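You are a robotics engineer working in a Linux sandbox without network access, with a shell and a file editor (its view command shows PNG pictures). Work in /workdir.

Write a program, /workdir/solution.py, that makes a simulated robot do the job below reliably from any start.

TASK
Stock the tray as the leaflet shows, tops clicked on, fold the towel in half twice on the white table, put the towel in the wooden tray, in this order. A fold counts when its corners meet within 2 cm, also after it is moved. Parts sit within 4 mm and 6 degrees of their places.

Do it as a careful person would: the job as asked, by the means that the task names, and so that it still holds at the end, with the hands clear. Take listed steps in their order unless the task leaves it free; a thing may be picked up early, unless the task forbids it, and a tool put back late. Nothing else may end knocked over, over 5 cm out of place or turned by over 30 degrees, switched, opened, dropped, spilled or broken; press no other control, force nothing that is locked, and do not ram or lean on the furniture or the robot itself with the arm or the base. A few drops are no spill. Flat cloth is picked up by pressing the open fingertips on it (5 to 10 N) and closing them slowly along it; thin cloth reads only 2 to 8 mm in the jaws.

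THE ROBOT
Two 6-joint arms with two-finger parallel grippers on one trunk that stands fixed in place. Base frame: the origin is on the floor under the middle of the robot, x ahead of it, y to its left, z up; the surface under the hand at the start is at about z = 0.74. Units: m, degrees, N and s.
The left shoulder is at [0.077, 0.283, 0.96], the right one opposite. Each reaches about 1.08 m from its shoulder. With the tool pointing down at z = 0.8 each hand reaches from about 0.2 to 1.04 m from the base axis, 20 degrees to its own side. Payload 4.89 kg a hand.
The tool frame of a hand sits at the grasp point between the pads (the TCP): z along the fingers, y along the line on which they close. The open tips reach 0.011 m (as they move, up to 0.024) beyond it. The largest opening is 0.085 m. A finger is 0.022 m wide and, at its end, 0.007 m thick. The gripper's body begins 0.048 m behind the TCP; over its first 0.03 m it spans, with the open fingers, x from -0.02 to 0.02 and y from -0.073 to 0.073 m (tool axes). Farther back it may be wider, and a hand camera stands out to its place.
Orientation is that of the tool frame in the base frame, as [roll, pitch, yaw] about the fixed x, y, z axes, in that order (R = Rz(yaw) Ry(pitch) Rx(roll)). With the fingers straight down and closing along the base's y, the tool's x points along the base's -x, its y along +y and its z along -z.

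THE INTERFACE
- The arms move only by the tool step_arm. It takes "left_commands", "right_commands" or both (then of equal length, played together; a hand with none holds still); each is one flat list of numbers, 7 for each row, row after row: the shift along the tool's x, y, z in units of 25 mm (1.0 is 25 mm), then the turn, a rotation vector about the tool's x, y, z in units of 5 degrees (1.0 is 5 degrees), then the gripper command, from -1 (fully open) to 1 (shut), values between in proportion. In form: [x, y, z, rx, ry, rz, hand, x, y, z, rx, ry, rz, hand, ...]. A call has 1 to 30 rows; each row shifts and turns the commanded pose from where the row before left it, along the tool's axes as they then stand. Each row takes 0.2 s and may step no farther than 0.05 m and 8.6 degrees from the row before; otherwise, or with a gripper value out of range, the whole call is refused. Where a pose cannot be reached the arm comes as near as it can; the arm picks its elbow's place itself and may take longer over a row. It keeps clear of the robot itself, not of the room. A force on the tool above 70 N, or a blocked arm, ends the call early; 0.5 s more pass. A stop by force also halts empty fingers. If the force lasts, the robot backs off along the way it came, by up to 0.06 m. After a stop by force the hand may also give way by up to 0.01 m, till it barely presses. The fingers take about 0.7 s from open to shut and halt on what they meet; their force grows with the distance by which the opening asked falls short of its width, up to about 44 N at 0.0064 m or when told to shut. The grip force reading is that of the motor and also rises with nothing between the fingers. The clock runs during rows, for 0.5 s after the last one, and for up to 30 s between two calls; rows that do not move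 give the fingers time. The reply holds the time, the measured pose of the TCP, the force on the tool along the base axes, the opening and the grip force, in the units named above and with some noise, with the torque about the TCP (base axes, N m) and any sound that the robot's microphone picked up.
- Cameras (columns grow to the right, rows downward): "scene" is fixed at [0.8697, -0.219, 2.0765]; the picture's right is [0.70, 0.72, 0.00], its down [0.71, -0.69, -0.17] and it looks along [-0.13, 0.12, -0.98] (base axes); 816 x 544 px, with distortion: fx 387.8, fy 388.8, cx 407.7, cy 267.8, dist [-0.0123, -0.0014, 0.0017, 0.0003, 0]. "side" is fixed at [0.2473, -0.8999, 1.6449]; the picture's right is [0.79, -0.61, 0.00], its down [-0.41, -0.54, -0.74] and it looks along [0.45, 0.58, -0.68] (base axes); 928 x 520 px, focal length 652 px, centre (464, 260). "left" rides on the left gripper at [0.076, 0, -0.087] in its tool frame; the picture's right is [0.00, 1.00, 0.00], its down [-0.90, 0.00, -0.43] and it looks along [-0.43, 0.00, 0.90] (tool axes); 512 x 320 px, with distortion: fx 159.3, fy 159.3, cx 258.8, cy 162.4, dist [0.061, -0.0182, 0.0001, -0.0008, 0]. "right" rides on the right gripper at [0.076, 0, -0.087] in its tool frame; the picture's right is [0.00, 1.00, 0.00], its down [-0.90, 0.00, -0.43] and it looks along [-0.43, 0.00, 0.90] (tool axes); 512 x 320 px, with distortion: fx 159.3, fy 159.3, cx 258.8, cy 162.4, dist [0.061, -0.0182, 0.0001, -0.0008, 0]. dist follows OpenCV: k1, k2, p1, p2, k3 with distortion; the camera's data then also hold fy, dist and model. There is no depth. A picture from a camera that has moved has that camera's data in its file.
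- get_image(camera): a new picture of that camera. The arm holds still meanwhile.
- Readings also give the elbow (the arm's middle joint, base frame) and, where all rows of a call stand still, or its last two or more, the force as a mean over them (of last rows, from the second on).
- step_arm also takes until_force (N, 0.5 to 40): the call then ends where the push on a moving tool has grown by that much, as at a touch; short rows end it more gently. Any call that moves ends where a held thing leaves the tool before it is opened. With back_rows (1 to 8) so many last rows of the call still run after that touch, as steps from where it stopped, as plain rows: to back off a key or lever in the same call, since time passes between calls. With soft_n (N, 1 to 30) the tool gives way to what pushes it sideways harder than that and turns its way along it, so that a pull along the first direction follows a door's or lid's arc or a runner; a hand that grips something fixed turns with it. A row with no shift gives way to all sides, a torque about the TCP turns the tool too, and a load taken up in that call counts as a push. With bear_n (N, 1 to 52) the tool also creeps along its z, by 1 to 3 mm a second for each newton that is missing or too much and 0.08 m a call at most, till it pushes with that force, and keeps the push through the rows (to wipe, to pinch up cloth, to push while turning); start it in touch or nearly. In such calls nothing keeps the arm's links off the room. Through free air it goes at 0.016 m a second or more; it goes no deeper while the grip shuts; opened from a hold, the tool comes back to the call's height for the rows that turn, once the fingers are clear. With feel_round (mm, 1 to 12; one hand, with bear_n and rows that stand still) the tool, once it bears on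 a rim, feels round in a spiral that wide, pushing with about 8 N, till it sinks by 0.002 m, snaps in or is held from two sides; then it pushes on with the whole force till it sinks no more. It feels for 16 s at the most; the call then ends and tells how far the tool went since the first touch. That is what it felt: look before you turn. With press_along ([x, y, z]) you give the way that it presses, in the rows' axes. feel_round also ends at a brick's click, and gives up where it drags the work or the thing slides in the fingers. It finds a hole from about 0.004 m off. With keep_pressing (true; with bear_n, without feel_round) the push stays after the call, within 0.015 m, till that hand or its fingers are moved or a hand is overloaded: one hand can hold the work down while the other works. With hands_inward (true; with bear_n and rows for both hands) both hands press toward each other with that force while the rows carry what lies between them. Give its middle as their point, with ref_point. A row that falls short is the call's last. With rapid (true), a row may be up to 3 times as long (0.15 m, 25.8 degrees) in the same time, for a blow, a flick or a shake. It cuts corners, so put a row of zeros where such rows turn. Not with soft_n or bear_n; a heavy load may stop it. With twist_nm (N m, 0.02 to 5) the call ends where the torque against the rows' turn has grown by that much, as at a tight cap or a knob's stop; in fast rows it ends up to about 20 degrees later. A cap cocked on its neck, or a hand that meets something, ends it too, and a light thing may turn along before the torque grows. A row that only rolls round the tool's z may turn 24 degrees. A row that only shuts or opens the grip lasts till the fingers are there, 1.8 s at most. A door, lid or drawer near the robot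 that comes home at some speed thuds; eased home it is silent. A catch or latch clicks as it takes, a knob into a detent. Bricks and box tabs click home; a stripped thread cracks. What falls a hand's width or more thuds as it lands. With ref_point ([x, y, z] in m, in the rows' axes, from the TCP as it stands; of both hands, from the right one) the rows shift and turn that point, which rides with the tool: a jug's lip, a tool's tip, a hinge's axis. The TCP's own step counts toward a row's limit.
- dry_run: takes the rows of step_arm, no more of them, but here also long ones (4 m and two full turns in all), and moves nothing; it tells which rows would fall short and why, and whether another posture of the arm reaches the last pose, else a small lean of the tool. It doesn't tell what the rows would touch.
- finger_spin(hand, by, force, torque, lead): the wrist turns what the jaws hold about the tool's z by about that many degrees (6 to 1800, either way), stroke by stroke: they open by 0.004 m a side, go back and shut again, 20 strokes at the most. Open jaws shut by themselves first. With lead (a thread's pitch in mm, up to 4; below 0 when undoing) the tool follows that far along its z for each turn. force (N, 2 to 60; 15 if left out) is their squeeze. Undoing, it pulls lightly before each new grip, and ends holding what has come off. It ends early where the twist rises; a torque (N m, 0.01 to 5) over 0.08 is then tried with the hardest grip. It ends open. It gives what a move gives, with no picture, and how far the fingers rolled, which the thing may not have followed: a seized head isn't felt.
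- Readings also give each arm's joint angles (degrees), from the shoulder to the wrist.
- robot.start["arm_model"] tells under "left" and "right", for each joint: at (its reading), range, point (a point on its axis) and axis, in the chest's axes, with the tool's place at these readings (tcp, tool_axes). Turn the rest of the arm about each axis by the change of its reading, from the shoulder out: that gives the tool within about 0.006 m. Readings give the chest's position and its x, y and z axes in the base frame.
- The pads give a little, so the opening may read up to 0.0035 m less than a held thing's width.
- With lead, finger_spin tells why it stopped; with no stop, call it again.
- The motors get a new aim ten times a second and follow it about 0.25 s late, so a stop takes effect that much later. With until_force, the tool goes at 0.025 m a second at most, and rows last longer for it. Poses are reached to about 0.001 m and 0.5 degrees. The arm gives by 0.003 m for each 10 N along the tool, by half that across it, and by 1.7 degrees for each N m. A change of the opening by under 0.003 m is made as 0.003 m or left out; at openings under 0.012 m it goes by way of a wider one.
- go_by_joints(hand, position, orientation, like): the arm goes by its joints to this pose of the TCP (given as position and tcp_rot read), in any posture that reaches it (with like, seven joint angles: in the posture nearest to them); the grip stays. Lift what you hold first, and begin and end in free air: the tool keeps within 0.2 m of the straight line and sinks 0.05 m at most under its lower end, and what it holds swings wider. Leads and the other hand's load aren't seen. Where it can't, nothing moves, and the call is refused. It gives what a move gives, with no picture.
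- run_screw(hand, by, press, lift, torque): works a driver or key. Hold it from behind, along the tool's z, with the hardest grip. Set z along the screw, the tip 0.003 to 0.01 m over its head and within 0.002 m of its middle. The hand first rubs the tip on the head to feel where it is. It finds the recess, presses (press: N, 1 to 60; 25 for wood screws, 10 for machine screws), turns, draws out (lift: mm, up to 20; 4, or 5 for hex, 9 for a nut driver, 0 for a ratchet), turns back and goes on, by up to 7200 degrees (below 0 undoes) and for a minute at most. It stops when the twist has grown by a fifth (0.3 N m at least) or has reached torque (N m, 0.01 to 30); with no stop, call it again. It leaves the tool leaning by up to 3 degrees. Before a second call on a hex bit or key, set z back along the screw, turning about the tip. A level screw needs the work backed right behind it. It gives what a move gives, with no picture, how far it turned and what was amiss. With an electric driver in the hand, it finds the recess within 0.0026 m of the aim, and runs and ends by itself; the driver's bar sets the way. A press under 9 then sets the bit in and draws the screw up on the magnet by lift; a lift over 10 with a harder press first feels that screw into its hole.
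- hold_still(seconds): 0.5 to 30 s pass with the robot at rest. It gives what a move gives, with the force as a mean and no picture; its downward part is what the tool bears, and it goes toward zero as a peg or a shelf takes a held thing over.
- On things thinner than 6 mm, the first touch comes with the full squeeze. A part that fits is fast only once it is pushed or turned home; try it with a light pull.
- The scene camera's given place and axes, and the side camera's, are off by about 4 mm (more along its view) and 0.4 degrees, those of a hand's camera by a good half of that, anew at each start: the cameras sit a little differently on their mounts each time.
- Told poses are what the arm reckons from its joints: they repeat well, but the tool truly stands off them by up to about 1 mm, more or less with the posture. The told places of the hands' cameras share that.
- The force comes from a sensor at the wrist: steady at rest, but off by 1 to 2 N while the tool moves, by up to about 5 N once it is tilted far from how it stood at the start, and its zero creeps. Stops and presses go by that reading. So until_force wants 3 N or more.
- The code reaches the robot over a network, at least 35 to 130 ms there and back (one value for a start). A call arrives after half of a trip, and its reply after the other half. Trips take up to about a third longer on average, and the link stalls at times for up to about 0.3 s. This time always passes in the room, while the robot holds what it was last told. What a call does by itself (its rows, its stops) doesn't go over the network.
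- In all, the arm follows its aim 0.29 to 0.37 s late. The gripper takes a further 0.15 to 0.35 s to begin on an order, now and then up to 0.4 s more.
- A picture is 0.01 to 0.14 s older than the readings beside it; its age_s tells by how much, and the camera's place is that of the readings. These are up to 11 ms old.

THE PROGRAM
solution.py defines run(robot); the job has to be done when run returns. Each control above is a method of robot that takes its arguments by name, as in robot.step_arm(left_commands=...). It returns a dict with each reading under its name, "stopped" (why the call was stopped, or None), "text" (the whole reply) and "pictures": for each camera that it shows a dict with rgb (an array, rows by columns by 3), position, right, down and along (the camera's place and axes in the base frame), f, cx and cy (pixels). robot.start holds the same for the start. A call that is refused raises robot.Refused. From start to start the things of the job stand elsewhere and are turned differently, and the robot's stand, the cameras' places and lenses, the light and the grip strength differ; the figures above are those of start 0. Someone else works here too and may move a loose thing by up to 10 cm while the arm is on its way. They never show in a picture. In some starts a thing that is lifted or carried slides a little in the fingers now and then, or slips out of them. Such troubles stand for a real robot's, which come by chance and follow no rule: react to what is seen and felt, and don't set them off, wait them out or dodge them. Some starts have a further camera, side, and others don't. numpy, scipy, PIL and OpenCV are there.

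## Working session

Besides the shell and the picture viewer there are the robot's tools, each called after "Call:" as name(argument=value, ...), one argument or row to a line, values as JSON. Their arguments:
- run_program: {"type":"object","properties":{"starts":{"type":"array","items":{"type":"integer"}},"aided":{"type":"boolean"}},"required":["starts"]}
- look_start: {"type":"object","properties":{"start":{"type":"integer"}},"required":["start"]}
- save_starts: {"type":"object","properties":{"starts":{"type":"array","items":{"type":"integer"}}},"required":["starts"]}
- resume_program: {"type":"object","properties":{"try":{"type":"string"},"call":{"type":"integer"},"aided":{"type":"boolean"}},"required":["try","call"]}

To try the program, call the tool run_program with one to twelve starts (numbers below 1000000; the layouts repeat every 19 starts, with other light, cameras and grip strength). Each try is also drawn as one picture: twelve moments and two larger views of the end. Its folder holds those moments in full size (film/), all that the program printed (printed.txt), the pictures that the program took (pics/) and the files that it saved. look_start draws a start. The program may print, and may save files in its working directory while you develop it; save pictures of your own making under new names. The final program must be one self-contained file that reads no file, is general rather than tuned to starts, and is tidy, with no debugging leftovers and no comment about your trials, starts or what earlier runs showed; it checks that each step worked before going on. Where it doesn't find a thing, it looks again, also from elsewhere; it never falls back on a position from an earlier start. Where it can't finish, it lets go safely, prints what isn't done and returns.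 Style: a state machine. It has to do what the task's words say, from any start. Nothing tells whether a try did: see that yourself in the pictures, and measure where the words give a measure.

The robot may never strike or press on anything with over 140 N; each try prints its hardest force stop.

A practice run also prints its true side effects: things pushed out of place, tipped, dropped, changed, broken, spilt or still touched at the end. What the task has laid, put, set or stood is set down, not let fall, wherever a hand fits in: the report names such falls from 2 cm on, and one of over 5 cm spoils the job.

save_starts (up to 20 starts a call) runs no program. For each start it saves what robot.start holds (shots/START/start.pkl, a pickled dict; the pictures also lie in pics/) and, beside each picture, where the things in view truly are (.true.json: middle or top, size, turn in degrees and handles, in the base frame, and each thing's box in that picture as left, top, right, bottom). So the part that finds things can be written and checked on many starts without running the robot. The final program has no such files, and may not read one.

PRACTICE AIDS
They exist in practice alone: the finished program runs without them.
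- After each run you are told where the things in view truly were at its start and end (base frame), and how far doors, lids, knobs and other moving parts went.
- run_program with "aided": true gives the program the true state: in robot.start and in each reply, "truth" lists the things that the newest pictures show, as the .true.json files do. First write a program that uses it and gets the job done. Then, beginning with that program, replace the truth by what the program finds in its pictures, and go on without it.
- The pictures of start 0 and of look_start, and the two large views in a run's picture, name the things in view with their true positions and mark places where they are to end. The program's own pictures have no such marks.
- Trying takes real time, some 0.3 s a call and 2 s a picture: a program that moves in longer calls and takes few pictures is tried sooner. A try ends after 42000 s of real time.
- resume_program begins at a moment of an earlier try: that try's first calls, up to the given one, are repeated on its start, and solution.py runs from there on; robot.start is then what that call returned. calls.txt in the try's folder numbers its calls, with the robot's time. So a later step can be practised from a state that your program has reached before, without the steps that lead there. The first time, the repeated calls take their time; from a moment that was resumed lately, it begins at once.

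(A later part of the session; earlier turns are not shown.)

```bash
cd /workdir && cat dev/src/i_towel.py
```

```text
# ---------------------------------------------------------------- folding the towel

SIZES = [(LONG, SHORT), (SHORT, LONG / 2), (SHORT / 2, LONG / 2)]      # ahead and across, by the number of folds
MEET, FLAW = 0.014, 400
CREEP = (0.002, -0.006)     # how far held corners come forward as they are let go, by the number of folds
ROUNDS = 5      # reaches for a corner of the hanging towel, before it is laid down and taken anew


class Folder(Stocker):
    """The states that spread the towel, fold it and put it in the tray."""

    def __init__(self, robot):
        super().__init__(robot)
        self.holder, self.rounds, self.turns, self.folds = "left", 0, 0, 0
        self.corners, self.under, self.laid, self.points, self.neat = {}, {}, {}, {}, False

    def axis(self, z):
        return at([max(self.spot(0.14)[0], 0.73), self.spot(0, 0.06)[1]], z)

    def waiting(self, hand):
        return reaching(hand, self.axis(1.15), 0, 0.17)

    def stocked(self):
        self.room.towel = np.zeros((0, 4))
        return self.gather

    def gather(self):
        self.holder, self.rounds = self.pinch_up(), 0
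        return self.hang

    def regroup(self):
        """Begins the spreading anew, from where a hand still holds the towel unless that may be by several layers."""
        holders = [hand for hand in HANDS if self.holds(hand)]
        if len(holders) > 1:
            self.rig.grip(holders.pop(), 0.04)
        self.both(self.lifted(HANDS, 0.95), pace=0.5)
        if holders and (self.folds or self.rounds > ROUNDS):
            self.travel(**{OTHER[holders[0]]: PARKED[OTHER[holders[0]]]})
            self.lay_heap(holders.pop(), self.spot(0.2, 0.04))
        self.holder, self.rounds, self.folds = (*holders, "left")[0], 0, 0
        return self.hang if holders else self.gather

    def hang(self):
        """Lets the towel hang from one hand, with the other ready before it."""
        holder, taker = self.holder, OTHER[self.holder]
        up = {hand: within(hand, pose) for hand, pose in self.lifted(HANDS, 1.1).items()}
        self.both(up, {holder: leaning(holder, self.axis(HANG_Z[holder])), taker: self.waiting(taker)}, openings={taker: OPEN}, pace=0.6, rest=3)
        if not self.holds(holder):
            raise Trouble("the towel fell from the jaws")
        return self.take_tip

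    def swings(self, hand, end):
        """The ways from which the hand can come at the end of the hanging towel."""
        able, holding = [], whole_arm(OTHER[hand], self.rig.pose(OTHER[hand]))
        for swing in range(-40, 31, 10):
            poses = [reaching(hand, end + rise * UP, swing, back, pitch) for rise, back, pitch in ((0.03, 0.13, 77), (-0.04, 0.11, 90), (0, 0, 90))]
            if self.room.clearance(hand, poses, hand_spheres(OPEN)) > 0.04 and min(between(whole_arm(hand, pose), holding) for pose in poses) > 0.05:
                able.append(swing)
        if not able:
            self.rounds = ROUNDS + 1
            raise Trouble("the end of the hanging towel is out of reach")
        return able

    def take_tip(self):
        """The free hand rises round the lowest end of the hanging towel, which is a corner, and takes it."""
        rig, holder, taker = self.rig, self.holder, OTHER[self.holder]
        top, views = self.tip(holder), []
        self.rounds += 1
        if self.rounds > ROUNDS or not self.holds(holder):
            raise Trouble("no corner of the towel could be taken")
        end, _ = lowest_end([self.view(taker)], top)
        end = at(top, 1.27 if end is None else max(end[2], 1.0))
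        able = self.swings(taker, end)
        swings = able[-1], able[len(able) // 2], able[0]
        for swing in swings:
            rig.go(taker, reaching(taker, end + 0.03 * UP, swing, 0.13), rest=2)
            views.append(self.view(taker))
        end, widths = lowest_end(views, top)
        if end is not None and apart(end, top) < 0.12:
            swing = min(self.swings(taker, end), key=lambda swing: abs(swing - swings[np.argmin(widths)]))
            rig.go(taker, reaching(taker, end - 0.04 * UP, swing, 0.11, 90), reaching(taker, end - 0.04 * UP, swing, 0.004, 90), pace=0.7)
            rig.go(taker, reaching(taker, end + 0.018 * UP, swing, 0.004, 90), pace=0.25, rest=1)
            rig.play({taker: [rig.pose(taker)] * 6}, {taker: [0.06, 0.04, 0.02, 0, 0, 0]})
            if self.holds(taker):
                return self.lay_diagonal if top[2] - end[2] > 0.41 else self.swap
            rig.grip(taker, OPEN)
            rig.go(taker, reaching(taker, end - 0.03 * UP, swing, 0.11, 90), pace=0.7)
        yaw = azimuth(holder, top) + (0, 65, -65)[self.rounds % 3]
        self.both({holder: leaning(holder, self.axis(HANG_Z[holder]), yaw), taker: self.waiting(taker)}, pace=0.6, rest=4)
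        return self.take_tip

    def swap(self):
        """The hand that held the towel leaves it to the other one."""
        holder, taker = self.holder, OTHER[self.holder]
        self.carry({hand: tipped(self.axis(1.16 if hand == holder else 1.26) + 0.09 * SIDE[hand] * LEFT,
                                 tool(-25 * SIDE[hand], 45)) for hand in HANDS}, pace=0.6)
        self.rig.grip(holder, OPEN)
        self.holder = taker
        return self.hang

    def lay_diagonal(self):
        """Stretches the towel between two opposite corners and lays it down, the other two trailing."""
        self.grips, self.lag, self.skew = TIP_GRIPS, {}, 0.0
        self.lines = {hand: self.spot(0, 0.06 + 0.19 * SIDE[hand])[1] for hand in HANDS}
        self.carry(self.stage(0.1, 0.4, 90), pace=0.5, rest=1)
        if self.stretch(np.hypot(LONG, SHORT)) < 0.425:
            return self.swap
        self.lines = {hand: y - 0.02 * SIDE[hand] for hand, y in self.lines.items()}
        self.drape(0.24, 0.09)
        return self.take_flap

    def take_flap(self):
        """One hand lets go and takes the trailing corner that shares a short edge with the other hand's."""
        rig, middle = self.rig, (self.tip("left") + self.tip("right")) / 2
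        outward = {hand: 180 - 12 * SIDE[hand] for hand in HANDS}
        cloths = {hand: Cloth(self.view(hand), at(middle + [-0.14, 0.12 * SIDE[hand], 0], TABLE_Z + 0.002), 0.12) for hand in HANDS}
        tips = {hand: cloth.extreme(outward[hand]) for hand, cloth in cloths.items() if cloth.there or not cloths[OTHER[hand]].there}
        side = min(tips, key=lambda hand: tips[hand][0])
        hand, inward = OTHER[side], -heading(outward[side])
        self.carry(self.stage(0.29, 0.03, 90), pace=0.3)
        rig.grip(hand, 0.04, rows=2)
        for opening in (0.038, 0.05):
            cloth = self.cloths({hand: tips[side] - 0.03 * SIDE[side] * LEFT}, 0.1)[hand]
            corner = cloth.corner(outward[side])
            point = (corner.point + 0.008 * inward if corner.neat else cloth.extreme(outward[side])) + 0.71 * opening * inward
            if self.pinch(hand, point, 78 * SIDE[side], opening, 0.015):
                self.holder = side
                return self.spread
        raise Trouble("the towel's third corner did not come up in the jaws")

    def spread(self):
        """Lays the towel out from the two corners of a short edge; the hand that has its corner by the very tip lags behind."""
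        self.lines = {hand: self.spot(0, 0.08 * SIDE[hand] + 0.035 * SIDE[self.holder])[1] for hand in HANDS}
        self.lag = {self.holder: 0.06}
        self.carry(self.lifted(HANDS, 0.92), self.stage(0.1, LONG + 0.09, 90), pace=0.5, rest=1)
        if not 0.16 < self.stretch(SHORT + 0.03) < SHORT + 0.015:
            raise Trouble("the hands do not hold a short edge of the towel")
        self.drape(LONG + 0.01, 0.03)
        self.draw_back()
        self.turns = 0
        return self.leave_flat

    def draw_back(self):
        """Draws up what still hangs over the table's edge, then holds the towel's end over its near half."""
        half = SIZES[self.folds][0] / 2 - 0.015
        rises = [(0.255, 0.07)] if self.folds else [(0.3, 0.08), (0.31, 0.245), (0.31, 0.19)]
        self.carry(*(self.stage(*place, 90, foot=0.04 + half) for place in rises + [(0.04 + 0.75 * half, 0.8 * half)]), pace=0.35, rest=2)

    def leave_flat(self):
        """Lays the held end down, pointing away, so that the near end can be taken."""
        self.carry(self.stage(0.2, 0.075, 90), self.stage(0.27, 0.012, 102), pace=0.35)
        self.let_slide([0.025, 0, 0.025])
        return self.take_edge

    def near_places(self):
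        """Where the towel's near corners should lie."""
        return {hand: self.spot(0.03, SIZES[self.folds][1] / 2 * SIDE[hand], 0.001 + 0.003 * self.folds) for hand in HANDS}

    def near_corners(self, cloths):
        """The towel's near corners, and whether the edge between them lies flat."""
        corners = {hand: (cloth.stacked if self.folds else cloth.corner)(OUTWARD[hand]) for hand, cloth in cloths.items()}
        gap = apart(corners["left"].point, corners["right"].point)
        neat = all(corner.neat for corner in corners.values()) and abs(gap - SIZES[self.folds][1]) < (0.02 if self.folds else 0.012)
        if self.folds == 1 and not neat or not SIZES[self.folds][1] - 0.04 < gap < SHORT + 0.04:
            raise Trouble("the towel's near edge does not lie as it should")
        return corners, neat

    def take_edge(self):
        """Brings the near edge over the table's edge and takes its corners by their faces."""
        self.corners, self.neat = self.near_corners(self.cloths(self.near_places()))
        self.turns += 1
        if self.turns > 3:
            raise Trouble("the towel does not come to lie flat")
        points = {hand: corner.point for hand, corner in self.corners.items()}
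        gap, overhang = apart(*points.values()), 0.019 if self.folds else 0.016

        def find(cloth, hand):
            if not self.folds and not self.corners[hand].neat:
                return cloth.extreme(180 - 30 * SIDE[hand])
            seen = cloth.outline(OUTWARD[hand])
            return seen if self.folds else min(seen + 0.003 * AHEAD, cloth.flattened(OUTWARD[hand], seen, self.corners[hand].pattern), key=lambda p: p[0])

        self.points = self.bring_out(points, {hand: self.spot(-overhang, gap / 2 * SIDE[hand], p[2] - TABLE_Z) for hand, p in points.items()}, find)
        if self.scoop({hand: p[1] - 0.022 * SIDE[hand] for hand, p in self.points.items()}):
            return self.stow if self.folds == 2 else self.lay_out
        self.let_slide(-0.04 * AHEAD)
        return self.take_edge

    def lay_out(self):
        """Turns the towel over, which draws its other end flat."""
        long, wide = SIZES[self.folds]
        self.carry(self.stage(0.0, 0.1, 70), self.stage(0.02, 0.25, 90), self.stage(0.0, long + 0.04, 90), pace=0.5)
        self.stretch(wide)
        self.drape(long - 0.02, 0.012)
        if self.neat:
            return self.fold_over
        self.draw_back()
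        return self.leave_flat

    def fold_over(self):
        """The held corners are brought back onto the near ones."""
        half, places = SIZES[self.folds][0] / 2 - 0.015, self.near_places()
        held = {hand: Cloth(self.view(hand), at(self.tip(hand), places[hand][2])).beyond(SIDE[hand], self.tip(hand), self.corners[hand].pattern[::-1])
                for hand in HANDS}
        depth, across = np.mean(list(held.values()), axis=0)
        self.lag = {hand: held[hand][0] - depth for hand in HANDS}
        self.skew = np.degrees(2 * self.lag["right"] / (self.lines["left"] - self.lines["right"]))
        self.draw_back()
        self.under, neat = self.near_corners({hand: Cloth(self.view(hand), places[hand]) for hand in HANDS})
        if not neat:
            return self.leave_flat
        left, right = (self.under[hand].point for hand in HANDS)
        ahead, self.skew = (left[0] + right[0]) / 2 - self.spot(0)[0], bearing(left - right) - 90
        aside = (left[1] + right[1]) / 2 + (DRAPED - ahead) * np.radians(self.skew) - across - np.mean(list(self.lines.values()))
        self.lines = {hand: y + aside for hand, y in self.lines.items()}
        self.carry(*(self.stage(ahead + depth + CREEP[self.folds] + more, height, dip, foot=ahead + half)
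                     for more, height, dip in ((0.54 * half, 0.75 * half, 75), (0.15 * half, 0.42 * half, 60), (0, 0.014 + 0.003 * self.folds, self.dip))),
                   pace=0.3, rest=1)
        self.let_slide(-0.045 * AHEAD)
        return self.check_fold

    def check_fold(self):
        """The corners that were laid have to lie flat and on those under them."""
        for hand, cloth in self.cloths({hand: corner.point + 0.003 * UP for hand, corner in self.under.items()}).items():
            self.laid[hand] = cloth.uppermost(OUTWARD[hand], cloth.outline(OUTWARD[hand]), self.corners[hand].pattern)
        if any(apart(corner.point, self.under[hand].point) > MEET or corner.flaw > FLAW for hand, corner in self.laid.items()):
            raise Trouble("the corners of the fold do not meet")
        self.folds, self.turns = self.folds + 1, 0
        return self.turn_round if self.folds == 1 else self.take_edge

    def turn_round(self):
        """Turns the once folded towel a quarter round on the table, under the fingertips of both hands."""
        left, right = (self.laid[hand].point for hand in HANDS)
        skew = bearing(left - right) - 90
        middle = (left + right) / 2 + LONG / 4 * heading(skew)
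        self.press_on({hand: middle + SIDE[hand] * turn(UP, skew) @ [-0.07, 0.107, 0] for hand in HANDS}, 45)
        poses, shift, stages = {hand: self.rig.pose(hand) for hand in HANDS}, at(self.spot(0.18) - middle, 0), []
        for share in np.linspace(0, 1, 13)[1:]:
            T = turn(UP, -share * (90 + skew))
            stages.append({hand: (middle + shift * min(2.5 * share, 1) + T @ (p - middle), T @ R) for hand, (p, R) in poses.items()})
        self.both(*stages, pace=0.4, bear_n=4, rest=1)
        return self.take_edge

    def stow(self):
        """Carries the towel to the tray and lays it in, its folded edge first, then draws it straight."""
        goal, hang, floor = self.room.hollow(), SHORT / 2 - 0.02, TRAY_FLOOR - TABLE_Z
        far = goal[0] - self.spot(0)[0] + HOLLOW[0] / 2 - 0.012
        self.carry(self.stage(0.02, 0.09, 60), self.stage(far - 0.05, 0.19, 75), pace=0.4)
        self.lines = {hand: y + goal[1] - np.mean([p[1] for p in self.points.values()]) for hand, y in self.lines.items()}
        self.carry(self.stage(far - 0.05, 0.19, 75), self.stage(far, 0.17, 75), pace=0.4, rest=3)
        self.carry(*(self.stage(far - (hang + 0.01) * np.cos(a), floor + 0.014 + (hang - 0.014) * np.sin(a), 64 + 11 * np.sin(a))
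                     for a in np.radians([90, 70, 50, 25, 0])), pace=0.25, rest=1)
        self.let_slide([-0.032, 0, 0.003])
        return self.check_tray

    def check_tray(self):
        """The towel has to lie in the tray's compartment, no larger than it was folded, its uppermost corners on the others."""
        self.both(self.lifted(HANDS, 0.9), pace=0.6)
        self.rig.go("left", PARKED["left"])
        cloth = self.cloths({"right": self.room.hollow() + [-0.04, 0, 0.008]})["right"]
        corners = {hand: cloth.outline(OUTWARD[hand]) for hand in HANDS}
        size = np.diff(np.percentile(cloth.points, [0.2, 99.8], axis=0), axis=0)[0]
        if np.percentile(self.room.in_hollow(cloth.points @ np.eye(2, 3)), 0.2) < -0.006 or np.abs(size - SIZES[2]).max() > 0.03:
            raise Trouble("the towel does not lie folded in the tray")
        if any(apart(cloth.uppermost(OUTWARD[hand], p, self.laid[hand].pattern).point, p) > MEET + 0.004 for hand, p in corners.items()):
            raise Trouble("the towel's corners have come apart in the tray")
        return self.finish

    def finish(self):
        self.travel(OPEN, **PARKED)
```

```bash
cd /workdir && cat dev/src/g_clothworker.py
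```

```text
# ---------------------------------------------------------------- handling the towel

OUTWARD = {"left": 135, "right": 225}
HANG_Z = {"left": 1.58, "right": 1.53}
DRAPED = 0.285      # how far from the table's edge the hands are when they have drawn the towel over it


def level_grip(swing, camera):
    """Fingers ahead, swung to the left by swing, one over the other; camera: 1 if it is on their left, else -1."""
    return turn(UP, swing) @ np.c_[camera * LEFT, camera * UP, AHEAD]


def upright_grip(yaw, lean):
    """The grip that has the fingers down, with this yaw and leaning to the left, when it is dipped by 90 degrees."""
    return turn(LEFT, -90) @ turn(AHEAD, lean) @ tool(yaw)


TIP_GRIPS = {hand: upright_grip(-50 * SIDE[hand], -12 * SIDE[hand]) for hand in HANDS}


def tipped(point, R, opening=0.0):
    """The pose in which the tip of the lower finger is at the point."""
    return point + R[:, 1] * np.sign(R[2, 1]) * opening / 2 - R[:, 2] * tip_reach(opening), R


def reaching(hand, point, swing, back=0.0, pitch=77):
    """The pose with nearly level fingers that stands back from a point."""
    R = tool(azimuth(hand, point) + (swing - 10) * SIDE[hand], pitch)
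    return point - back * R[:, 2], R


class ClothWorker(Worker):
    """The moves that the towel needs. They are made in the free lane between the tray and the holder."""

    def __init__(self, robot):
        super().__init__(robot)
        self.grips, self.lines, self.lag, self.skew, self.dip, self.pinches = {}, {}, {}, 0.0, 50, 0

    def spot(self, ahead, across=0.0, height=0.0):
        """A point given from the middle of the lane at the table's front edge."""
        room = self.room
        middle = room.tray[1] + TRAY[1] / 2 + 0.24
        return np.array([room.table[0] - TABLE[0] / 2 + ahead, middle + across, TABLE_Z + height])

    def holds(self, hand):
        return self.rig.opening[hand] == 0 and self.rig.width(hand) > 0.0003

    def tip(self, hand):
        p, R = self.rig.pose(hand)
        return p + R[:, 2] * tip_reach(0)

    def both(self, *stages, **options):
        """Moves the hands together through stages, each a pose for every moving hand."""
        return self.rig.move({hand: [stage[hand] for stage in stages] for hand in stages[0]}, **options)

    def carry(self, *stages, **options):
        stopped = self.both(*stages, **options)
        if stopped or not all(self.holds(hand) for hand in stages[0]):
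            raise Trouble(f"the towel got away on its way ({stopped})")

    def lifted(self, hands, z):
        return {hand: raised(self.rig.pose(hand), max(z - self.rig.pose(hand)[0][2], 0)) for hand in hands}

    def cloths(self, points, reach=0.2):
        """Looks straight down on the towel round a point with each hand."""
        aside = max(0.34 - apart(*points.values()), 0) / 2 if len(points) > 1 else 0.0
        self.both(self.lifted(points, 0.86),
                  {hand: leaning(hand, at(p + [CAMERA[0], aside * SIDE[hand], 0], 0.94), 0) for hand, p in points.items()}, rest=1)
        return {hand: Cloth(self.view(hand), p, reach) for hand, p in points.items()}

    def pinch(self, hand, point, yaw, opening, top):
        """Presses the open fingertips on cloth that lies no higher than top, and closes them along it."""
        rig = self.rig
        p, R = leaning(hand, at(point, TABLE_Z + 0.08), yaw)
        pose = at(point, TABLE_Z + 0.011 * abs(R[2, 0]) + opening / 2 * abs(R[2, 1])) - R[:, 2] * tip_reach(opening), R
        self.both(self.lifted([hand], 0.86), {hand: raised(pose, top + 0.04)}, {hand: raised(pose, top)}, openings={hand: opening}, rest=1)
        rig.go(hand, raised(pose, -0.004), pace=0.08, until_force=4)
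        rig.play({hand: [rig.pose(hand)] * 11}, {hand: np.r_[opening, np.linspace(opening, 0, 8), 0, 0]}, bear_n=7, press_along=(-R[2]).tolist())
        return self.holds(hand)

    def pinch_up(self):
        """Pinches the towel, wherever and however it lies. Returns the hand that has it."""
        room = self.room
        self.travel(OPEN, **{hand: self.safe(hand, self.spot(0.2, 0.22 * SIDE[hand], 0.3)) for hand in HANDS})
        chart = Chart(room.table - TABLE / 2, room.table + TABLE / 2, 0.004)
        mask = towel_mask(chart, [self.view(camera) for camera in (*HANDS, "scene")], TABLE_Z + 0.02)
        for part in room.loose:
            mask &= ~chart.near(part.middle(), 0.04)
        depth = cv2.distanceTransform(np.pad(np.uint8(mask), 1), cv2.DIST_L2, 3)[1:-1, 1:-1] * chart.step
        self.pinches += 1
        for (level, xy), twist in product(chart.peaks(depth, 12, 0.03), ((-50, 0, 50)[self.pinches % 3], 0)):
            for hand in sorted(HANDS, key=lambda hand: -SIDE[hand] * (xy[1] - self.spot(0, -0.17)[1])):
                yaw, opening = azimuth(hand, xy) + twist, 0.07 if twist and level > 0.045 else 0.05
                poses = [leaning(hand, at(xy, z), yaw) for z in (0.89, TRAY_TOP + 0.03)]
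                if level > 0.02 and room.clearance(hand, poses, hand_spheres(opening), towel=False) > 0.005:
                    self.travel(**{hand: poses[0], OTHER[hand]: PARKED[OTHER[hand]]})
                    if not self.pinch(hand, xy, yaw, opening, 0.06):
                        raise Trouble("the towel did not come up in the jaws")
                    return hand
        raise Trouble("no place is seen at which the towel can be taken")

    def lay_heap(self, hand, point):
        """Lets the towel that hangs from a hand sink onto this point, and lets go of it."""
        high = leaning(hand, at(point, 1.33))
        self.rig.go(hand, within(hand, self.lifted([hand], 1.33)[hand]), high, pace=0.4, rest=4)
        self.rig.go(hand, leaning(hand, at(point, 0.85)), pace=0.35)
        self.rig.grip(hand, 0.05)
        self.rig.shift(hand, 0.06 * UP)

    def press_on(self, points, yaw=0):
        """Sets shut fingertips on the cloth at these points."""
        poses = {hand: tipped(p, turn(UP, yaw) @ turn(AHEAD, -12 * SIDE[hand]) @ tool()) for hand, p in points.items()}
        self.both(self.lifted(points, 0.83), *({hand: raised(pose, z) for hand, pose in poses.items()} for z in (0.05, 0.012)),
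                  openings=dict.fromkeys(points, 0.0), rest=1)
        self.both({hand: raised(pose, -0.01) for hand, pose in poses.items()}, pace=0.06, until_force=3)
        self.rig.play({hand: [self.rig.pose(hand)] * 5 for hand in points}, bear_n=4)

    def slide(self, points, goals):
        """Slides the towel so that its near corners go from points to goals."""
        self.press_on({hand: p + [0.055, -0.035 * SIDE[hand], 0] for hand, p in points.items()})
        self.both({hand: (self.rig.pose(hand)[0] + at(goals[hand] - p, 0), self.rig.pose(hand)[1]) for hand, p in points.items()},
                  pace=0.25, bear_n=4, rest=1)

    def bring_out(self, points, goals, find):
        """Slides the near corners over the table's edge. Returns where find(cloth, hand) then sees them."""
        for _ in range(4):
            self.slide(points, goals)
            points = {hand: find(cloth, hand) for hand, cloth in self.cloths(goals).items()}
            if all((np.abs(p - goals[hand])[:2] < [0.004, 0.015]).all() for hand, p in points.items()):
                return points
        raise Trouble("the towel does not slide to the table's edge")

    def stage(self, ahead, height, dip, opening=0.0, foot=0.0):
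        """The poses with the lower fingertips at this place, each hand on its line with its grip, dipped as far as it can be.

        The lines are skewed like the towel, and a hand may lag along the cloth, which runs down to foot."""
        T, pivot = turn(UP, self.skew), at([self.spot(DRAPED)[0], np.mean(list(self.lines.values()))], TABLE_Z)
        back = -unit([max(ahead, 0) - foot, 0, height])
        points = {hand: pivot + T @ ([ahead - DRAPED, y - pivot[1], height] + self.lag.get(hand, 0) * back) for hand, y in self.lines.items()}
        options = [{hand: tipped(points[hand], T @ turn(LEFT, dip + change) @ grip, opening) for hand, grip in self.grips.items()}
                   for change in sorted(range(-45, 25, 3), key=abs)]
        return next((poses for poses in options if all(posture(hand, pose, 32, 159) for hand, pose in poses.items())), options[0])

    def approach(self, lines):
        """Chooses the flattest grips with which the hands get under the table's edge on these lines. Returns the stages that lead there."""
        self.lines, self.lag, self.skew = lines, {}, 0.0
        for self.dip, swing in product((50, 54, 58, 62), (15, 8, 0) if lines["left"] - lines["right"] > 0.22 else (15,)):
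            self.grips = {hand: level_grip(-swing * SIDE[hand], SIDE[hand]) for hand in HANDS}
            stages = [self.lifted(HANDS, 0.86)] + [self.stage(ahead, height, self.dip + more, OPEN)
                                                   for ahead, height, more in ((-0.04, 0.07, 10), (-0.04, 0, 0), (-0.036, -0.033, 0))]
            if self.rig.reaches(stages):
                return stages
        raise Trouble("the table's edge is out of reach")

    def scoop(self, lines):
        """Takes cloth that stands over the table's edge by its faces, from below. Returns whether each hand has it."""
        stages, face = self.approach(lines), -0.005

        def stage(ahead, height, opening=OPEN):
            return self.stage(ahead, height, self.dip, opening)

        if self.both(*stages[:3], openings=dict.fromkeys(HANDS, OPEN), rest=1) or self.both(stages[3], stage(face - 0.008, -0.033), pace=0.3):
            raise Trouble("the hands did not get under the table's edge")
        if self.both(stage(face, -0.033), pace=0.05, until_force=4):
            face -= 0.006
            self.both(stage(face, -0.033))
        self.both(stage(face, 0.009), stage(0.005, 0.011), pace=0.15)
        widths = np.r_[np.linspace(OPEN, 0, 8)[1:], 0, 0]
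        self.rig.play({hand: [stage(0.005, 0.011, w)[hand] for w in (OPEN, *widths[:-1])] for hand in HANDS}, dict.fromkeys(HANDS, widths))
        return all(self.holds(hand) for hand in HANDS)

    def let_slide(self, away):
        """Raises the upper fingers and draws the lower ones from under the cloth."""
        rig, widths = self.rig, np.array([0.01, 0.02, 0.03, 0.03])
        rig.play({hand: [tipped(self.tip(hand), rig.pose(hand)[1], w) for w in (0, *widths[:-1])] for hand in HANDS}, dict.fromkeys(HANDS, widths))
        self.both({hand: (rig.pose(hand)[0] + away, rig.pose(hand)[1]) for hand in HANDS}, pace=0.25)

    def stretch(self, most):
        """Draws the hands apart till the cloth between them is just straight. Returns how far apart they are then."""
        rig = self.rig

        def spread(gap):
            more = (gap - apart(self.tip("left"), self.tip("right"))) / 2
            return {hand: (rig.pose(hand)[0] + more * SIDE[hand] * LEFT, rig.pose(hand)[1]) for hand in HANDS}

        self.both(spread(most), pace=0.08, until_force=3)
        self.carry(spread(apart(self.tip("left"), self.tip("right")) - 0.004), pace=0.1)
        self.lines = {hand: self.tip(hand)[1] for hand in HANDS}
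        return self.lines["left"] - self.lines["right"]

    def drape(self, hang, height):
        """Lowers the hanging towel before the table's edge and draws it over the edge, till the hands are far out at this height."""
        self.carry(self.stage(-0.035, hang + 0.06, 90), pace=0.4, rest=3)
        self.carry(self.stage(-0.035, 0.18, 90), self.stage(0.07, 0.14, 90), self.stage(0.2, height + 0.03, 90), self.stage(DRAPED, height, 90),
                   pace=0.33, rest=1)
```

```bash
cd /workdir && cat dev/src/f_cloth.py dev/src/e_worker.py dev/hooks.py dev/build.py
```

```text
# ---------------------------------------------------------------- seeing the towel

LONG, SHORT, CHECK = 0.44, 0.293, 0.0493
LONG_MARGINS, SHORT_MARGINS = (0.0075, 0.039), (0.015, 0.0305)     # from an edge to the first stripe along it
PATTERNS = [(a, b)[::order] for a in LONG_MARGINS for b in SHORT_MARGINS for order in (1, -1)]


def largest(mask, link):
    """The largest patch of a mask, its pieces linked over the kernel link."""
    count, labels, stats, _ = cv2.connectedComponentsWithStats(cv2.dilate(np.uint8(mask), link))
    return mask & (labels == 1 + stats[1:, cv2.CC_STAT_AREA].argmax()) if count > 1 else mask


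def edge_ways(outward):
    """The ways out over the two edges of a corner that points toward this bearing."""
    return np.array([heading(outward + a)[:2] for a in (-45, 45)])


@dataclass
class Corner:
    point: np.ndarray
    pattern: tuple      # the margins at the edges to the right and to the left of the way in which it points
    flaw: float         # the area (mm2) on which the stripes are not as on a flat corner

    @property
    def neat(self):
        return self.flaw < 50


class Cloth:
    """The towel as a view sees it lying round a point."""

    def __init__(self, view, point, reach=0.2):
        self.chart, self.z = Chart(point - reach, point + reach, 0.001), point[2]
        colours, self.seen = self.chart.draw(view, self.z)
        self.red = redness(colours) * self.seen
        stripes = largest(cv2.morphologyEx(np.uint8(self.red > 0.055), cv2.MORPH_OPEN, self.chart.disc(0.002)) > 0, self.chart.disc(0.004))
        smooth, ring = cv2.GaussianBlur(self.red, (0, 0), 1.2), cv2.circle(np.zeros((51, 51), np.uint8), (25, 25), 25, 1)
        _, _, stats, middles = cv2.connectedComponentsWithStats(np.uint8(stripes & (smooth > np.clip(1.7 * cv2.dilate(smooth, ring), 0.1, 0.33))))
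        self.crossings = self.chart.low + middles[1:][stats[1:, cv2.CC_STAT_AREA] > 70, ::-1] * self.chart.step
        self.points = self.chart.xy[stripes]
        self.there = len(self.points) > 150

    def extreme(self, outward):
        """The red point that stands out farthest toward this bearing."""
        if not self.there:
            raise Trouble("the towel is not where it should be")
        return at(self.points[np.argsort(self.points @ heading(outward)[:2])[-12:]].mean(0), self.z)

    def outline(self, outward):
        """The corner of all that is red, for cloth that lies about square to the table."""
        near = self.points[np.linalg.norm(self.points - self.extreme(outward)[:2], axis=1) < 0.065]
        signs = np.sign(heading(outward)[:2])
        return at(np.sort(near * signs, axis=0)[-10:].mean(0) * signs, self.z)

    def crossing(self, near):
        if not len(self.crossings):
            raise Trouble("the towel's checks are not to be seen")
        return self.crossings[np.linalg.norm(self.crossings - near, axis=1).argmin()]

    def fit(self, crossing, outward, pattern, border):
        """The corner of this pattern beyond a crossing. border: the width that is to be bare round it."""
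        ways = edge_ways(outward)
        steps = np.array([crossing - self.crossing(crossing - CHECK * way) for way in ways]) / CHECK
        if np.linalg.norm(steps - ways, axis=1).max() > 0.5 or min(pattern) < 0:
            return Corner(self.extreme(outward), pattern, np.inf)
        point = crossing + pattern @ unit(steps)
        inside = np.stack(np.meshgrid(*[np.arange(-border, a + CHECK + 0.008, 0.001) for a in pattern]), -1)
        off = np.abs((inside - pattern + CHECK / 2) % CHECK - CHECK / 2).min(-1)
        places = crossing + (pattern - inside) @ steps
        red, seen = self.chart.read(self.red, places), self.chart.read(self.seen, places) > 0.5
        stripe, bare = (off < 0.005) & (inside.min(-1) > 0.003), (off > 0.0115) | (inside.min(-1) < -0.003)
        wrong = stripe & seen & (red < 0.025) | bare & (red > 0.06)
        return Corner(at(point, self.z), pattern, np.count_nonzero(wrong))

    def corner(self, outward):
        """The corner of a single layer that points toward this bearing."""
        crossing = self.crossing(1000 * heading(outward)[:2])
        best = min((self.fit(crossing, outward, pattern, 0.02) for pattern in PATTERNS), key=lambda corner: corner.flaw)
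        return best if best.neat else Corner(self.extreme(180 + (outward - 180) * 2 / 3), best.pattern, best.flaw)

    def stacked(self, outward):
        """The corner of several layers that points toward this bearing. Its stripes may be five times as flawed."""
        point, ways = self.outline(outward), edge_ways(outward)
        crossing = self.crossing(point[:2] - 0.037 * ways.sum(0))
        pattern = tuple(ways @ (point[:2] - crossing))
        corner = self.fit(crossing, outward, pattern, 0.02)
        return Corner(point, pattern, corner.flaw / 5)

    def uppermost(self, outward, near, pattern):
        """The corner of the uppermost layer, which has this pattern and lies near that point."""
        return self.fit(self.crossing(near[:2] - pattern @ edge_ways(outward)), outward, pattern, 0.0)

    def skew(self, near):
        """By how many degrees the stripes near a point are turned from the base's axes."""
        close = self.crossings[np.linalg.norm(self.crossings - near[:2], axis=1) < 0.125] @ [1, 1j]
        steps = (close[:, None] - close).ravel()
        return np.degrees(np.angle(np.sum(steps[np.abs(np.abs(steps) - CHECK) < 0.006] ** 4))) / 4

    def flattened(self, outward, near, pattern):
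        """Where a corner that droops or is held up near that point would lie flat, told from the crossings well inside it."""
        ways = edge_ways(outward + self.skew(near))
        inner = near[:2] - (np.array(pattern) + CHECK) @ ways
        close = self.crossings[np.linalg.norm(self.crossings - self.crossing(inner), axis=1) < 0.08]
        return near + at(np.median(((close - inner) @ ways.T + CHECK / 2) % CHECK - CHECK / 2, axis=0) @ ways, 0)

    def beyond(self, side, tip, pattern):
        """How far the corner that is held at tip reaches beyond it, ahead and to the left, along the stripes."""
        axes = turn(UP, self.skew(tip))
        ahead = (self.flattened(45 * side, at(tip + [0.025, 0.015 * side, 0], self.z), pattern) - tip) @ axes[:, 0]
        along, across = ((self.points - tip[:2]) @ axes[:2, :2]).T
        return ahead, side * np.sort(side * across[(along > -0.1) & (along < -0.025)])[-20:].mean()


def hanging(view, top):
    """The rays to the stripes of the cloth that hangs from top, and where they pass its plumb line; None if it is not seen."""
    red = cv2.morphologyEx(np.uint8((redness(view.rgb / view.white) > 0.07) * view.free), cv2.MORPH_OPEN, np.ones((2, 2)))
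    rays, ahead = view.rays(np.dstack(np.indices(red.shape, float)[::-1])), at(top - view.position, 0)
    points = view.position + rays * (ahead @ ahead / np.maximum(rays @ ahead, 1e-6))[..., None]
    cloth = largest((red > 0) & (np.linalg.norm((points - top)[..., :2], axis=-1) < 0.13) & (points[..., 2] > top[2] - 0.55), np.ones((25, 25)))
    return points[cloth] if np.count_nonzero(cloth) > 100 else None


def lowest_end(views, top):
    """Where the stripes of the cloth that hangs from top end, and how wide each view sees it just above."""
    rows, ends, widths = list(0.05 * np.c_[np.eye(2), top[:2]]), [], []
    for view in views:
        points = hanging(view, top)
        if points is None:
            return None, []
        end = points[np.argsort(points[:, 2])[:15]].mean(0)
        across = unit(np.cross(UP, end - view.position))
        rows.append([*across[:2], across @ end])
        ends.append(end)
        widths.append(np.ptp(points[points[:, 2] < end[2] + 0.03] @ across))
    xy = np.linalg.lstsq(np.array(rows)[:, :2], np.array(rows)[:, 2], rcond=None)[0]
    heights = [v.position[2] + (end - v.position)[2] * apart(xy, v.position) / apart(end, v.position) for v, end in zip(views, ends)]
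    return at(xy, np.median(heights)), widths


# ---------------------------------------------------------------- looking, going, taking and setting down

ORIGIN = np.zeros(3), np.eye(3)


class Worker:
    def __init__(self, robot):
        self.rig, self.room = Rig(robot), None
        self.mount = {camera: np.zeros(6) for camera in ("left", "right", "scene", "side")}
        self.held, self.taken = dict.fromkeys(HANDS), {}
        self.fallen, self.strayed, self.missed = set(), Counter(), []

    def view(self, camera):
        view = View(self.rig.picture(camera), self.mount[camera])
        for hand in HANDS:
            pose, spheres = self.rig.pose(hand), hand_spheres(min(self.rig.width(hand), OPEN))
            view.hide(carried(spheres[:-5] if hand == camera else spheres, pose) + [0, 0, 0, 0.002])
            if hand != camera:
                view.hide(arm_spheres(hand, pose) + [0, 0, 0, 0.008])
        return view

    def bulk(self, hand, opening=0.0):
        """The spheres of a hand with what it holds, or with all the room between its fingers, in tool axes."""
        width = min(max(self.rig.width(hand), opening), OPEN)
        inner = [self.held[hand].spheres()] if self.held[hand] else [hand_spheres(share * width)[:18] for share in (0, 0.33, 0.66)]
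        return np.vstack([hand_spheres(width)] + inner)

    def way(self, hand, goal, opening=0.0):
        plan = self.room.low_way if self.held[hand] else self.room.way
        return plan(hand, self.rig.pose(hand), goal, self.bulk(hand, opening))

    def travel(self, opening=None, **goals):
        """Takes the named hands to their poses over whatever is in the way; an idle hand makes room first."""
        ways = {hand: self.way(hand, goal, opening or 0.0) for hand, goal in goals.items()}
        for hand, way in ways.items():
            idle, there = OTHER[hand], whole_arm(OTHER[hand], self.rig.pose(OTHER[hand]))
            if idle not in goals and goals[hand] is not PARKED[hand] and effort(self.rig.pose(idle), PARKED[idle]) > 0.5 \
                    and min(between(whole_arm(hand, pose), there) for pose in sweep(way, 12)) < 0.1:
                self.travel(**{idle: PARKED[idle]})
        openings = {}
        for hand in ways if opening is not None else ():
            if opening > self.rig.opening[hand] and ways[hand][0][0][2] > self.rig.pose(hand)[0][2] + 0.01:
                self.rig.go(hand, ways[hand].pop(0))
            openings[hand] = opening
        self.follow(ways, openings)

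    def follow(self, ways, openings):
        def short():
            return max(np.linalg.norm(self.rig.pose(hand)[0] - way[-1][0]) for hand, way in ways.items())

        stopped = self.rig.move(ways, 0.45 if any(self.held[hand] for hand in ways) else 1.0, openings, rest=1)
        if not stopped and short() > 0.002:
            stopped = self.rig.settle(ways)
        if stopped or short() > 0.012:
            raise Trouble(f"a hand did not get where it should ({stopped})")

    def safe(self, hand, p, R=None):
        """The pose at p, raised till it is well clear of everything."""
        for rise in np.arange(0, 0.2, 0.02):
            pose = leaning(hand, p + rise * UP, 0) if R is None else (p + rise * UP, R)
            if self.room.clearance(hand, [pose], hand_spheres(OPEN)) > 0.025:
                return pose
        return PARKED[hand]

    def examine(self, hand, part, like, opening=OPEN):
        """Looks at a part from close above and corrects its pose. Returns whether it is there."""
        room, misses = self.room, 0
        for _ in range(4):
            point = part.point(part.kind.telling) if part.upright or part.name == "pourer" else part.middle()
            distance = 0.17 if part.lying and part.name != "pourer" else 0.125
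            self.travel(opening, **{hand: room.lookout(hand, point, like, opening, distance + 0.02 * misses)})
            view = room.bare(self.view(hand)) if part.name in self.fallen else self.view(hand)
            if part.name == "pourer":
                chart = Chart(point - 0.045, point + 0.045, 0.001)
                plug = chart.peaks(likeness("pourer", chart, view)[0] * chart.near(point, 0.025))[0][1]
                seen = fit_part([view], "pourer", resting("pourer", room.ground(plug)), 0.0048)
            else:
                seen = fit_part([view], part.name, resting(part.name, room.ground(point), part.name in self.fallen), 0.02)
            if seen.score < part.kind.sure:
                if misses:
                    return False
                like, misses = turn(UP, -50 * SIDE[hand]) @ like, 1
                continue
            off = apart(seen.foot, part.foot)
            part.foot, part.axes, part.score = seen.foot, seen.axes, seen.score
            if off < (0.005 if part.name in self.fallen else 0.015):
                break
        return True

    def check_others(self, hand, target):
        """The other loose parts have to be where they were, for a load is carried low between them."""
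        views = [self.view(hand), self.view("scene")]
        for part in self.room.loose:
            seeing = [view for view, reach in zip(views, (0.35, np.inf))
                      if apart(view.position, part.foot) < reach and view.sees(part.middle() + 0.025 * circle(6)).all()]
            scores = [best_pose([view], part.name, [(part.foot, part.axes)], square(0.008, 0.002)).score for view in seeing]
            if part is not target and self.strayed[part.name] < 2 and max(scores, default=1) < part.kind.sure - 0.17:
                self.strayed[part.name] += 1
                raise Trouble(f"the {part.name} has been moved")

    def has(self, hand):
        """Whether the hand still holds its part."""
        return self.held[hand] is not None and self.rig.width(hand) > self.taken[hand].width / 2

    def lower(self, hand, pose):
        """Goes down to a pose, slowly at the end, till something bears. Returns how far above the pose that was."""
        if not self.rig.go(hand, raised(pose, 0.004), pace=0.1, until_force=5):
            self.rig.go(hand, raised(pose, -0.009), pace=0.03, until_force=4)
        return self.rig.pose(hand)[0][2] - pose[0][2]

    def shut_on(self, hand, part, grasp):
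        """Shuts the jaws on a part and notes how it sits in them."""
        self.rig.grip(hand, 0.0)
        if not grasp.width - 0.0055 < self.rig.width(hand) < grasp.width + 0.003:
            self.missed.append(part.middle())
            self.rig.grip(hand, grasp.opening)
            raise Trouble(f"the {part.name} is not in the jaws")
        held = part.moved(self.rig.pose(hand), ORIGIN)
        self.held[hand] = Part(part.name, held.foot * [1, 0, 1], frame(held.axes[:, 2] * [1, 0, 1]))
        self.taken[hand] = grasp

    def take(self, hand, part, grasp):
        self.travel(grasp.opening, **{hand: raised(grasp.pose, part.posts()[:, 3].max() + 0.04 - grasp.pose[0][2])})
        if self.rig.go(hand, grasp.pose, pace=0.1, until_force=6, rest=1):
            self.rig.shift(hand, 0.05 * UP)
            raise Trouble(f"the fingers met something on the way to the {part.name}")
        self.shut_on(hand, part, grasp)
        self.room.loose.remove(part)
        self.rig.shift(hand, 0.01 * UP, pace=0.15)

    def let_go(self, hand):
        """Opens the hand a little and draws it back along its fingers, till they are clear of the part."""
        depth = tip_reach(0) + 0.012 - self.held[hand].spheres()[:, 2].min()
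        self.rig.grip(hand, self.rig.width(hand) + 0.016, rows=3)
        self.held[hand] = None
        self.rig.shift(hand, -depth * self.rig.pose(hand)[1][:, 2], pace=0.4)


# ======== development hooks
import time as _time, pickle as _pickle, functools as _ft, os as _os, traceback as _tb
_LOG = open('log.txt', 'w'); _T0 = _time.time(); _J = []; _N = [0]; _LIMIT = [4200]
def log(*a):
    print(f'[{_time.time()-_T0:.0f}|{_J[0].rig.reply["time"] if _J else 0:.0f}|c{_N[0]}]', *a, file=_LOG, flush=True)
def _mm(v): return np.round(np.array(v) * 1000, 1).tolist()
class _Robot:
    def __init__(s, r): s.r = r; s.start = r.start; s.truth = r.start.get('truth'); s.n = 0
    def __getattr__(s, k):
        f = getattr(s.r, k)
        def g(**kw):
            if _time.time() - _T0 > _LIMIT[0]: raise TimeoutError('dev time limit')
            r = f(**kw); _N[0] += 1
            if k == 'get_image':
                s.truth = r.get('truth'); s.n += 1
                return r
            if k == 'dry_run':
                log('    dry_run', r['text'][:150]); return r
            extra = [l[:170] for l in r['text'].split('\n') if not l.startswith(('left_', 'right_', 'chest', 'time')) and 'joints allow' not in l and 'as was asked' not in l]
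            opts = {a: b for a, b in kw.items() if 'commands' not in a and a != 'press_along'}
            hs = [h for h in HANDS if h + '_commands' in kw] or HANDS
            log('   ', k, len(kw.get(hs[0] + '_commands', [])) // 7, opts or '', *[f"{h[0].upper()} {_mm(r[h+'_position'])} F{r[h+'_contact_force']} w{r[h+'_width']*1000:.1f}" for h in hs], extra or '')
            return r
        return g
    Refused = property(lambda s: s.r.Refused)
def _wrap(cls, name, after=None):
    f = getattr(cls, name)
    @_ft.wraps(f)
    def g(self, *a, **k):
        if after is None: log('STATE', name, getattr(self, 'steps', [])[:1])
        try: r = f(self, *a, **k)
        except Trouble as t:
            log('TROUBLE in', name, t); raise
        if after: after(self, r, *a, **k)
        return r
    setattr(cls, name, g)
_TN = {'oil': 'oil cruet', 'vinegar': 'vinegar cruet', 'salt': 'salt shaker', 'pepper': 'pepper shaker', 'top': 'shaker top', 'pourer': 'pourer'}
def _err(self, part):
    T = [t for t in (self.rig.robot.truth or []) if t['name'] == _TN[part.name] and 'centre' in t]
    if not T: return ''
    c = part.point(part.kind.shape.height / 2); t = min(T, key=lambda t: np.linalg.norm(c - t['centre']))
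    return f"err {_mm(c - t['centre'])} tilt {t['tilt']}"
def _save_view(self, v, camera):
    k = self.rig.robot.n
    st = dict(v.__dict__); st['rgb'] = v.rgb.astype(np.uint8); st['free'] = v.free > 0; del st['slopes']
    st.update(camera=camera, poses={h: self.rig.pose(h) for h in HANDS}, widths={h: self.rig.width(h) for h in HANDS}, truth=self.rig.robot.truth)
    _os.makedirs('views', exist_ok=True); _pickle.dump(st, open(f'views/{k:03d}.pkl', 'wb')); log('    view', k, camera)
_wrap(Worker, 'view', _save_view)
_wrap(Worker, 'examine', lambda s, r, hand, part, *a, **k: log('  examine', hand, part.name, r, _mm(part.foot), f'dir {bearing(part.axes[:,2]):.0f} score {part.score:.2f}', _err(s, part)))
_wrap(Worker, 'lower', lambda s, r, *a, **k: log('  lower', _mm(r)))
_wrap(Stocker, 'inventory', lambda s, r, views: log('  inventory', [(p.name, _mm(p.foot[:2]), round(float(p.score), 2)) for p in s.room.loose], 'tray', np.round(s.room.tray, 4), 'table', np.round(s.room.table, 4), {k: _mm(m) for k, m in s.mount.items()}))
def _towel():
    for t in _J[0].rig.robot.truth or []:
        if t['name'] == 'towel' and 'own_corners' in t: return np.array(t['own_corners'])
def _i(v): return np.round(np.array(v) * 1000).astype(int).tolist()
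def _near(p):
    c = _towel()
    if c is None: return ''
    k = np.linalg.norm(c - p, axis=1).argmin(); return f'c{k} err {_i(p - c[k])}'
_wrap(Cloth, 'corner', lambda s, r, o: log('  corner', o, _i(r.point), r.pattern, 'flaw', r.flaw, _near(r.point)))
_wrap(Cloth, 'uppermost', lambda s, r, o, n, p: log('  uppermost', o, _i(r.point), _i(r.pattern), 'flaw', r.flaw, _near(r.point)))
_wrap(Cloth, 'stacked', lambda s, r, o: log('  stacked', o, _i(r.point), _i(r.pattern), 'flaw', r.flaw, _near(r.point)))
_wrap(Cloth, 'flattened', lambda s, r, o, n, p: log('  flattened', o, _i(r), 'near', _i(n), _near(r)))
_wrap(Cloth, 'beyond', lambda s, r, *a: log('  beyond', _i(r)))
_wrap(ClothWorker, 'stretch', lambda s, r, most: log('  stretch', _i(r)))
_wrap(ClothWorker, 'pinch', lambda s, r, hand, p, *a: log('  pinch', hand, r, _i(p), _mm(s.rig.width(hand))))
_wrap(ClothWorker, 'scoop', lambda s, r, l: log('  scoop', r, [_mm(s.rig.width(h)) for h in HANDS]))
_le = lowest_end
def lowest_end(views, top):
    r = _le(views, top)
    if len(views) > 1: log('  lowest_end', r[0] is not None and (_i(r[0]), _i(top[2] - r[0][2]), _near(r[0])), _i(r[1]))
    return r
def _truth(self, *a):
    if not self.rig.robot.start.get('truth') and not _os.environ.get('PICS'): return
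    for cam in ('scene', 'side'):
        if cam in self.rig.robot.start['pictures']:
            self.view(cam); c = _towel()
            if c is not None: break
    if c is None: return log('  TRUE none')
    hs = []
    for h in HANDS:
        if self.holds(h):
            d = c - self.tip(h); k = np.linalg.norm(d, axis=1).argmin(); hs.append(f'{h[0].upper()}:c{k}{_i(d[k] @ self.rig.pose(h)[1])}')
    log('  TRUE', str(_i(c - self.spot(0))).replace(' ', ''), *hs)
_TOWEL = 'hang take_tip lay_diagonal take_flap spread leave_flat take_edge lay_out fold_over turn_round stow finish uncover'.split()
for _n in STATES:
    if _n in _TOWEL: _wrap(Job, _n, _truth)
    _wrap(Job, _n)
def _dump(job, name):
    room = dict(job.room.__dict__); room['loose'] = [p.__dict__ for p in room['loose']]; 
    rest = {k: v for k, v in job.__dict__.items() if k in ('fallen', 'grips', 'lines', 'holder', 'rounds', 'turns', 'folds', 'points', 'stack', 'neat', 'lag', 'skew', 'unrolled', 'dip', 'pinches', 'missed')}
    cs = {k: {h: c.__dict__ for h, c in getattr(job, k).items()} for k in ('corners', 'under', 'laid')}
    _pickle.dump(dict(room=room, mount=job.mount, steps=job.steps, opening=job.rig.opening, rest=rest, cs=cs), open(name, 'wb'))
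def _load(job, name):
    d = _pickle.load(open(name, 'rb')); job.room = Room(None, None, None, None); job.room.__dict__.update(d['room'])
    job.room.loose = [Part(**p) for p in job.room.loose]
    job.mount, job.steps, job.rig.opening = d['mount'], d['steps'], d['opening']
    job.__dict__.update(d.get('rest', {}))
    for k, v in d.get('cs', {}).items(): setattr(job, k, {h: Corner(**c) for h, c in v.items()})
def _dumping(name):
    f = getattr(Job, name)
    @_ft.wraps(f)
    def g(self):
        _dump(self, f'state_{_N[0]}.pkl'); return f(self)
    setattr(Job, name, g)
for _n in 'choose survey gather hang lay_diagonal spread take_edge lay_out check_fold turn_round stow'.split(): _dumping(_n)
def run(robot):
    job = Job(_Robot(robot)); _J.append(job)
    try: job.run()
    except Exception:
        log(_tb.format_exc()); print(_tb.format_exc()[-300:])
def _resume(robot, file, state, patience=1, prep=None):
    global _T0; _T0 = _time.time()
    global PATIENCE
    PATIENCE = patience
    job = Job(_Robot(robot)); _J.append(job); _load(job, '/workdir/runs/' + file)
    job.rig.opening = {h: job.rig.width(h) if job.rig.width(h) > 0.012 else 0.0 for h in HANDS}
    if prep: prep(job)
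    job.overview = getattr(job, state)
    try: job.run()
    except Exception:
        log(_tb.format_exc()); print(_tb.format_exc()[-300:])
def _auto(robot, cases, patience=1, prep=None):
    """cases: (run, call, state); picks the one whose time fits"""
    def when(run, call): return float(open(f'/workdir/runs/{run}/calls.txt').read().split('\n')[call - 1].split()[1])
    run, call, state = min(cases, key=lambda c: abs(when(*c[:2]) - robot.start['time']))
    _resume(robot, f'{run}/state_{call}.pkl', state, patience, prep)
import glob,sys,re
src=''.join(open(f).read() for f in sorted(glob.glob('/workdir/dev/src/*.py')))
open('/workdir/dev/core.py','w').write(src)
if 'final' not in sys.argv:
    states=sorted(set(re.findall(r'(?:return|else|=) self\.(\w+)(?=\n| if |,)',src))&set(re.findall(r'def (\w+)\(self\):',src)))
    src+=f'\nSTATES={states}\n'+open('/workdir/dev/hooks.py').read()
    for f in sys.argv[1:]: src+=open(f).read()
    print(states)
open('/workdir/solution.py','w').write(src)
```

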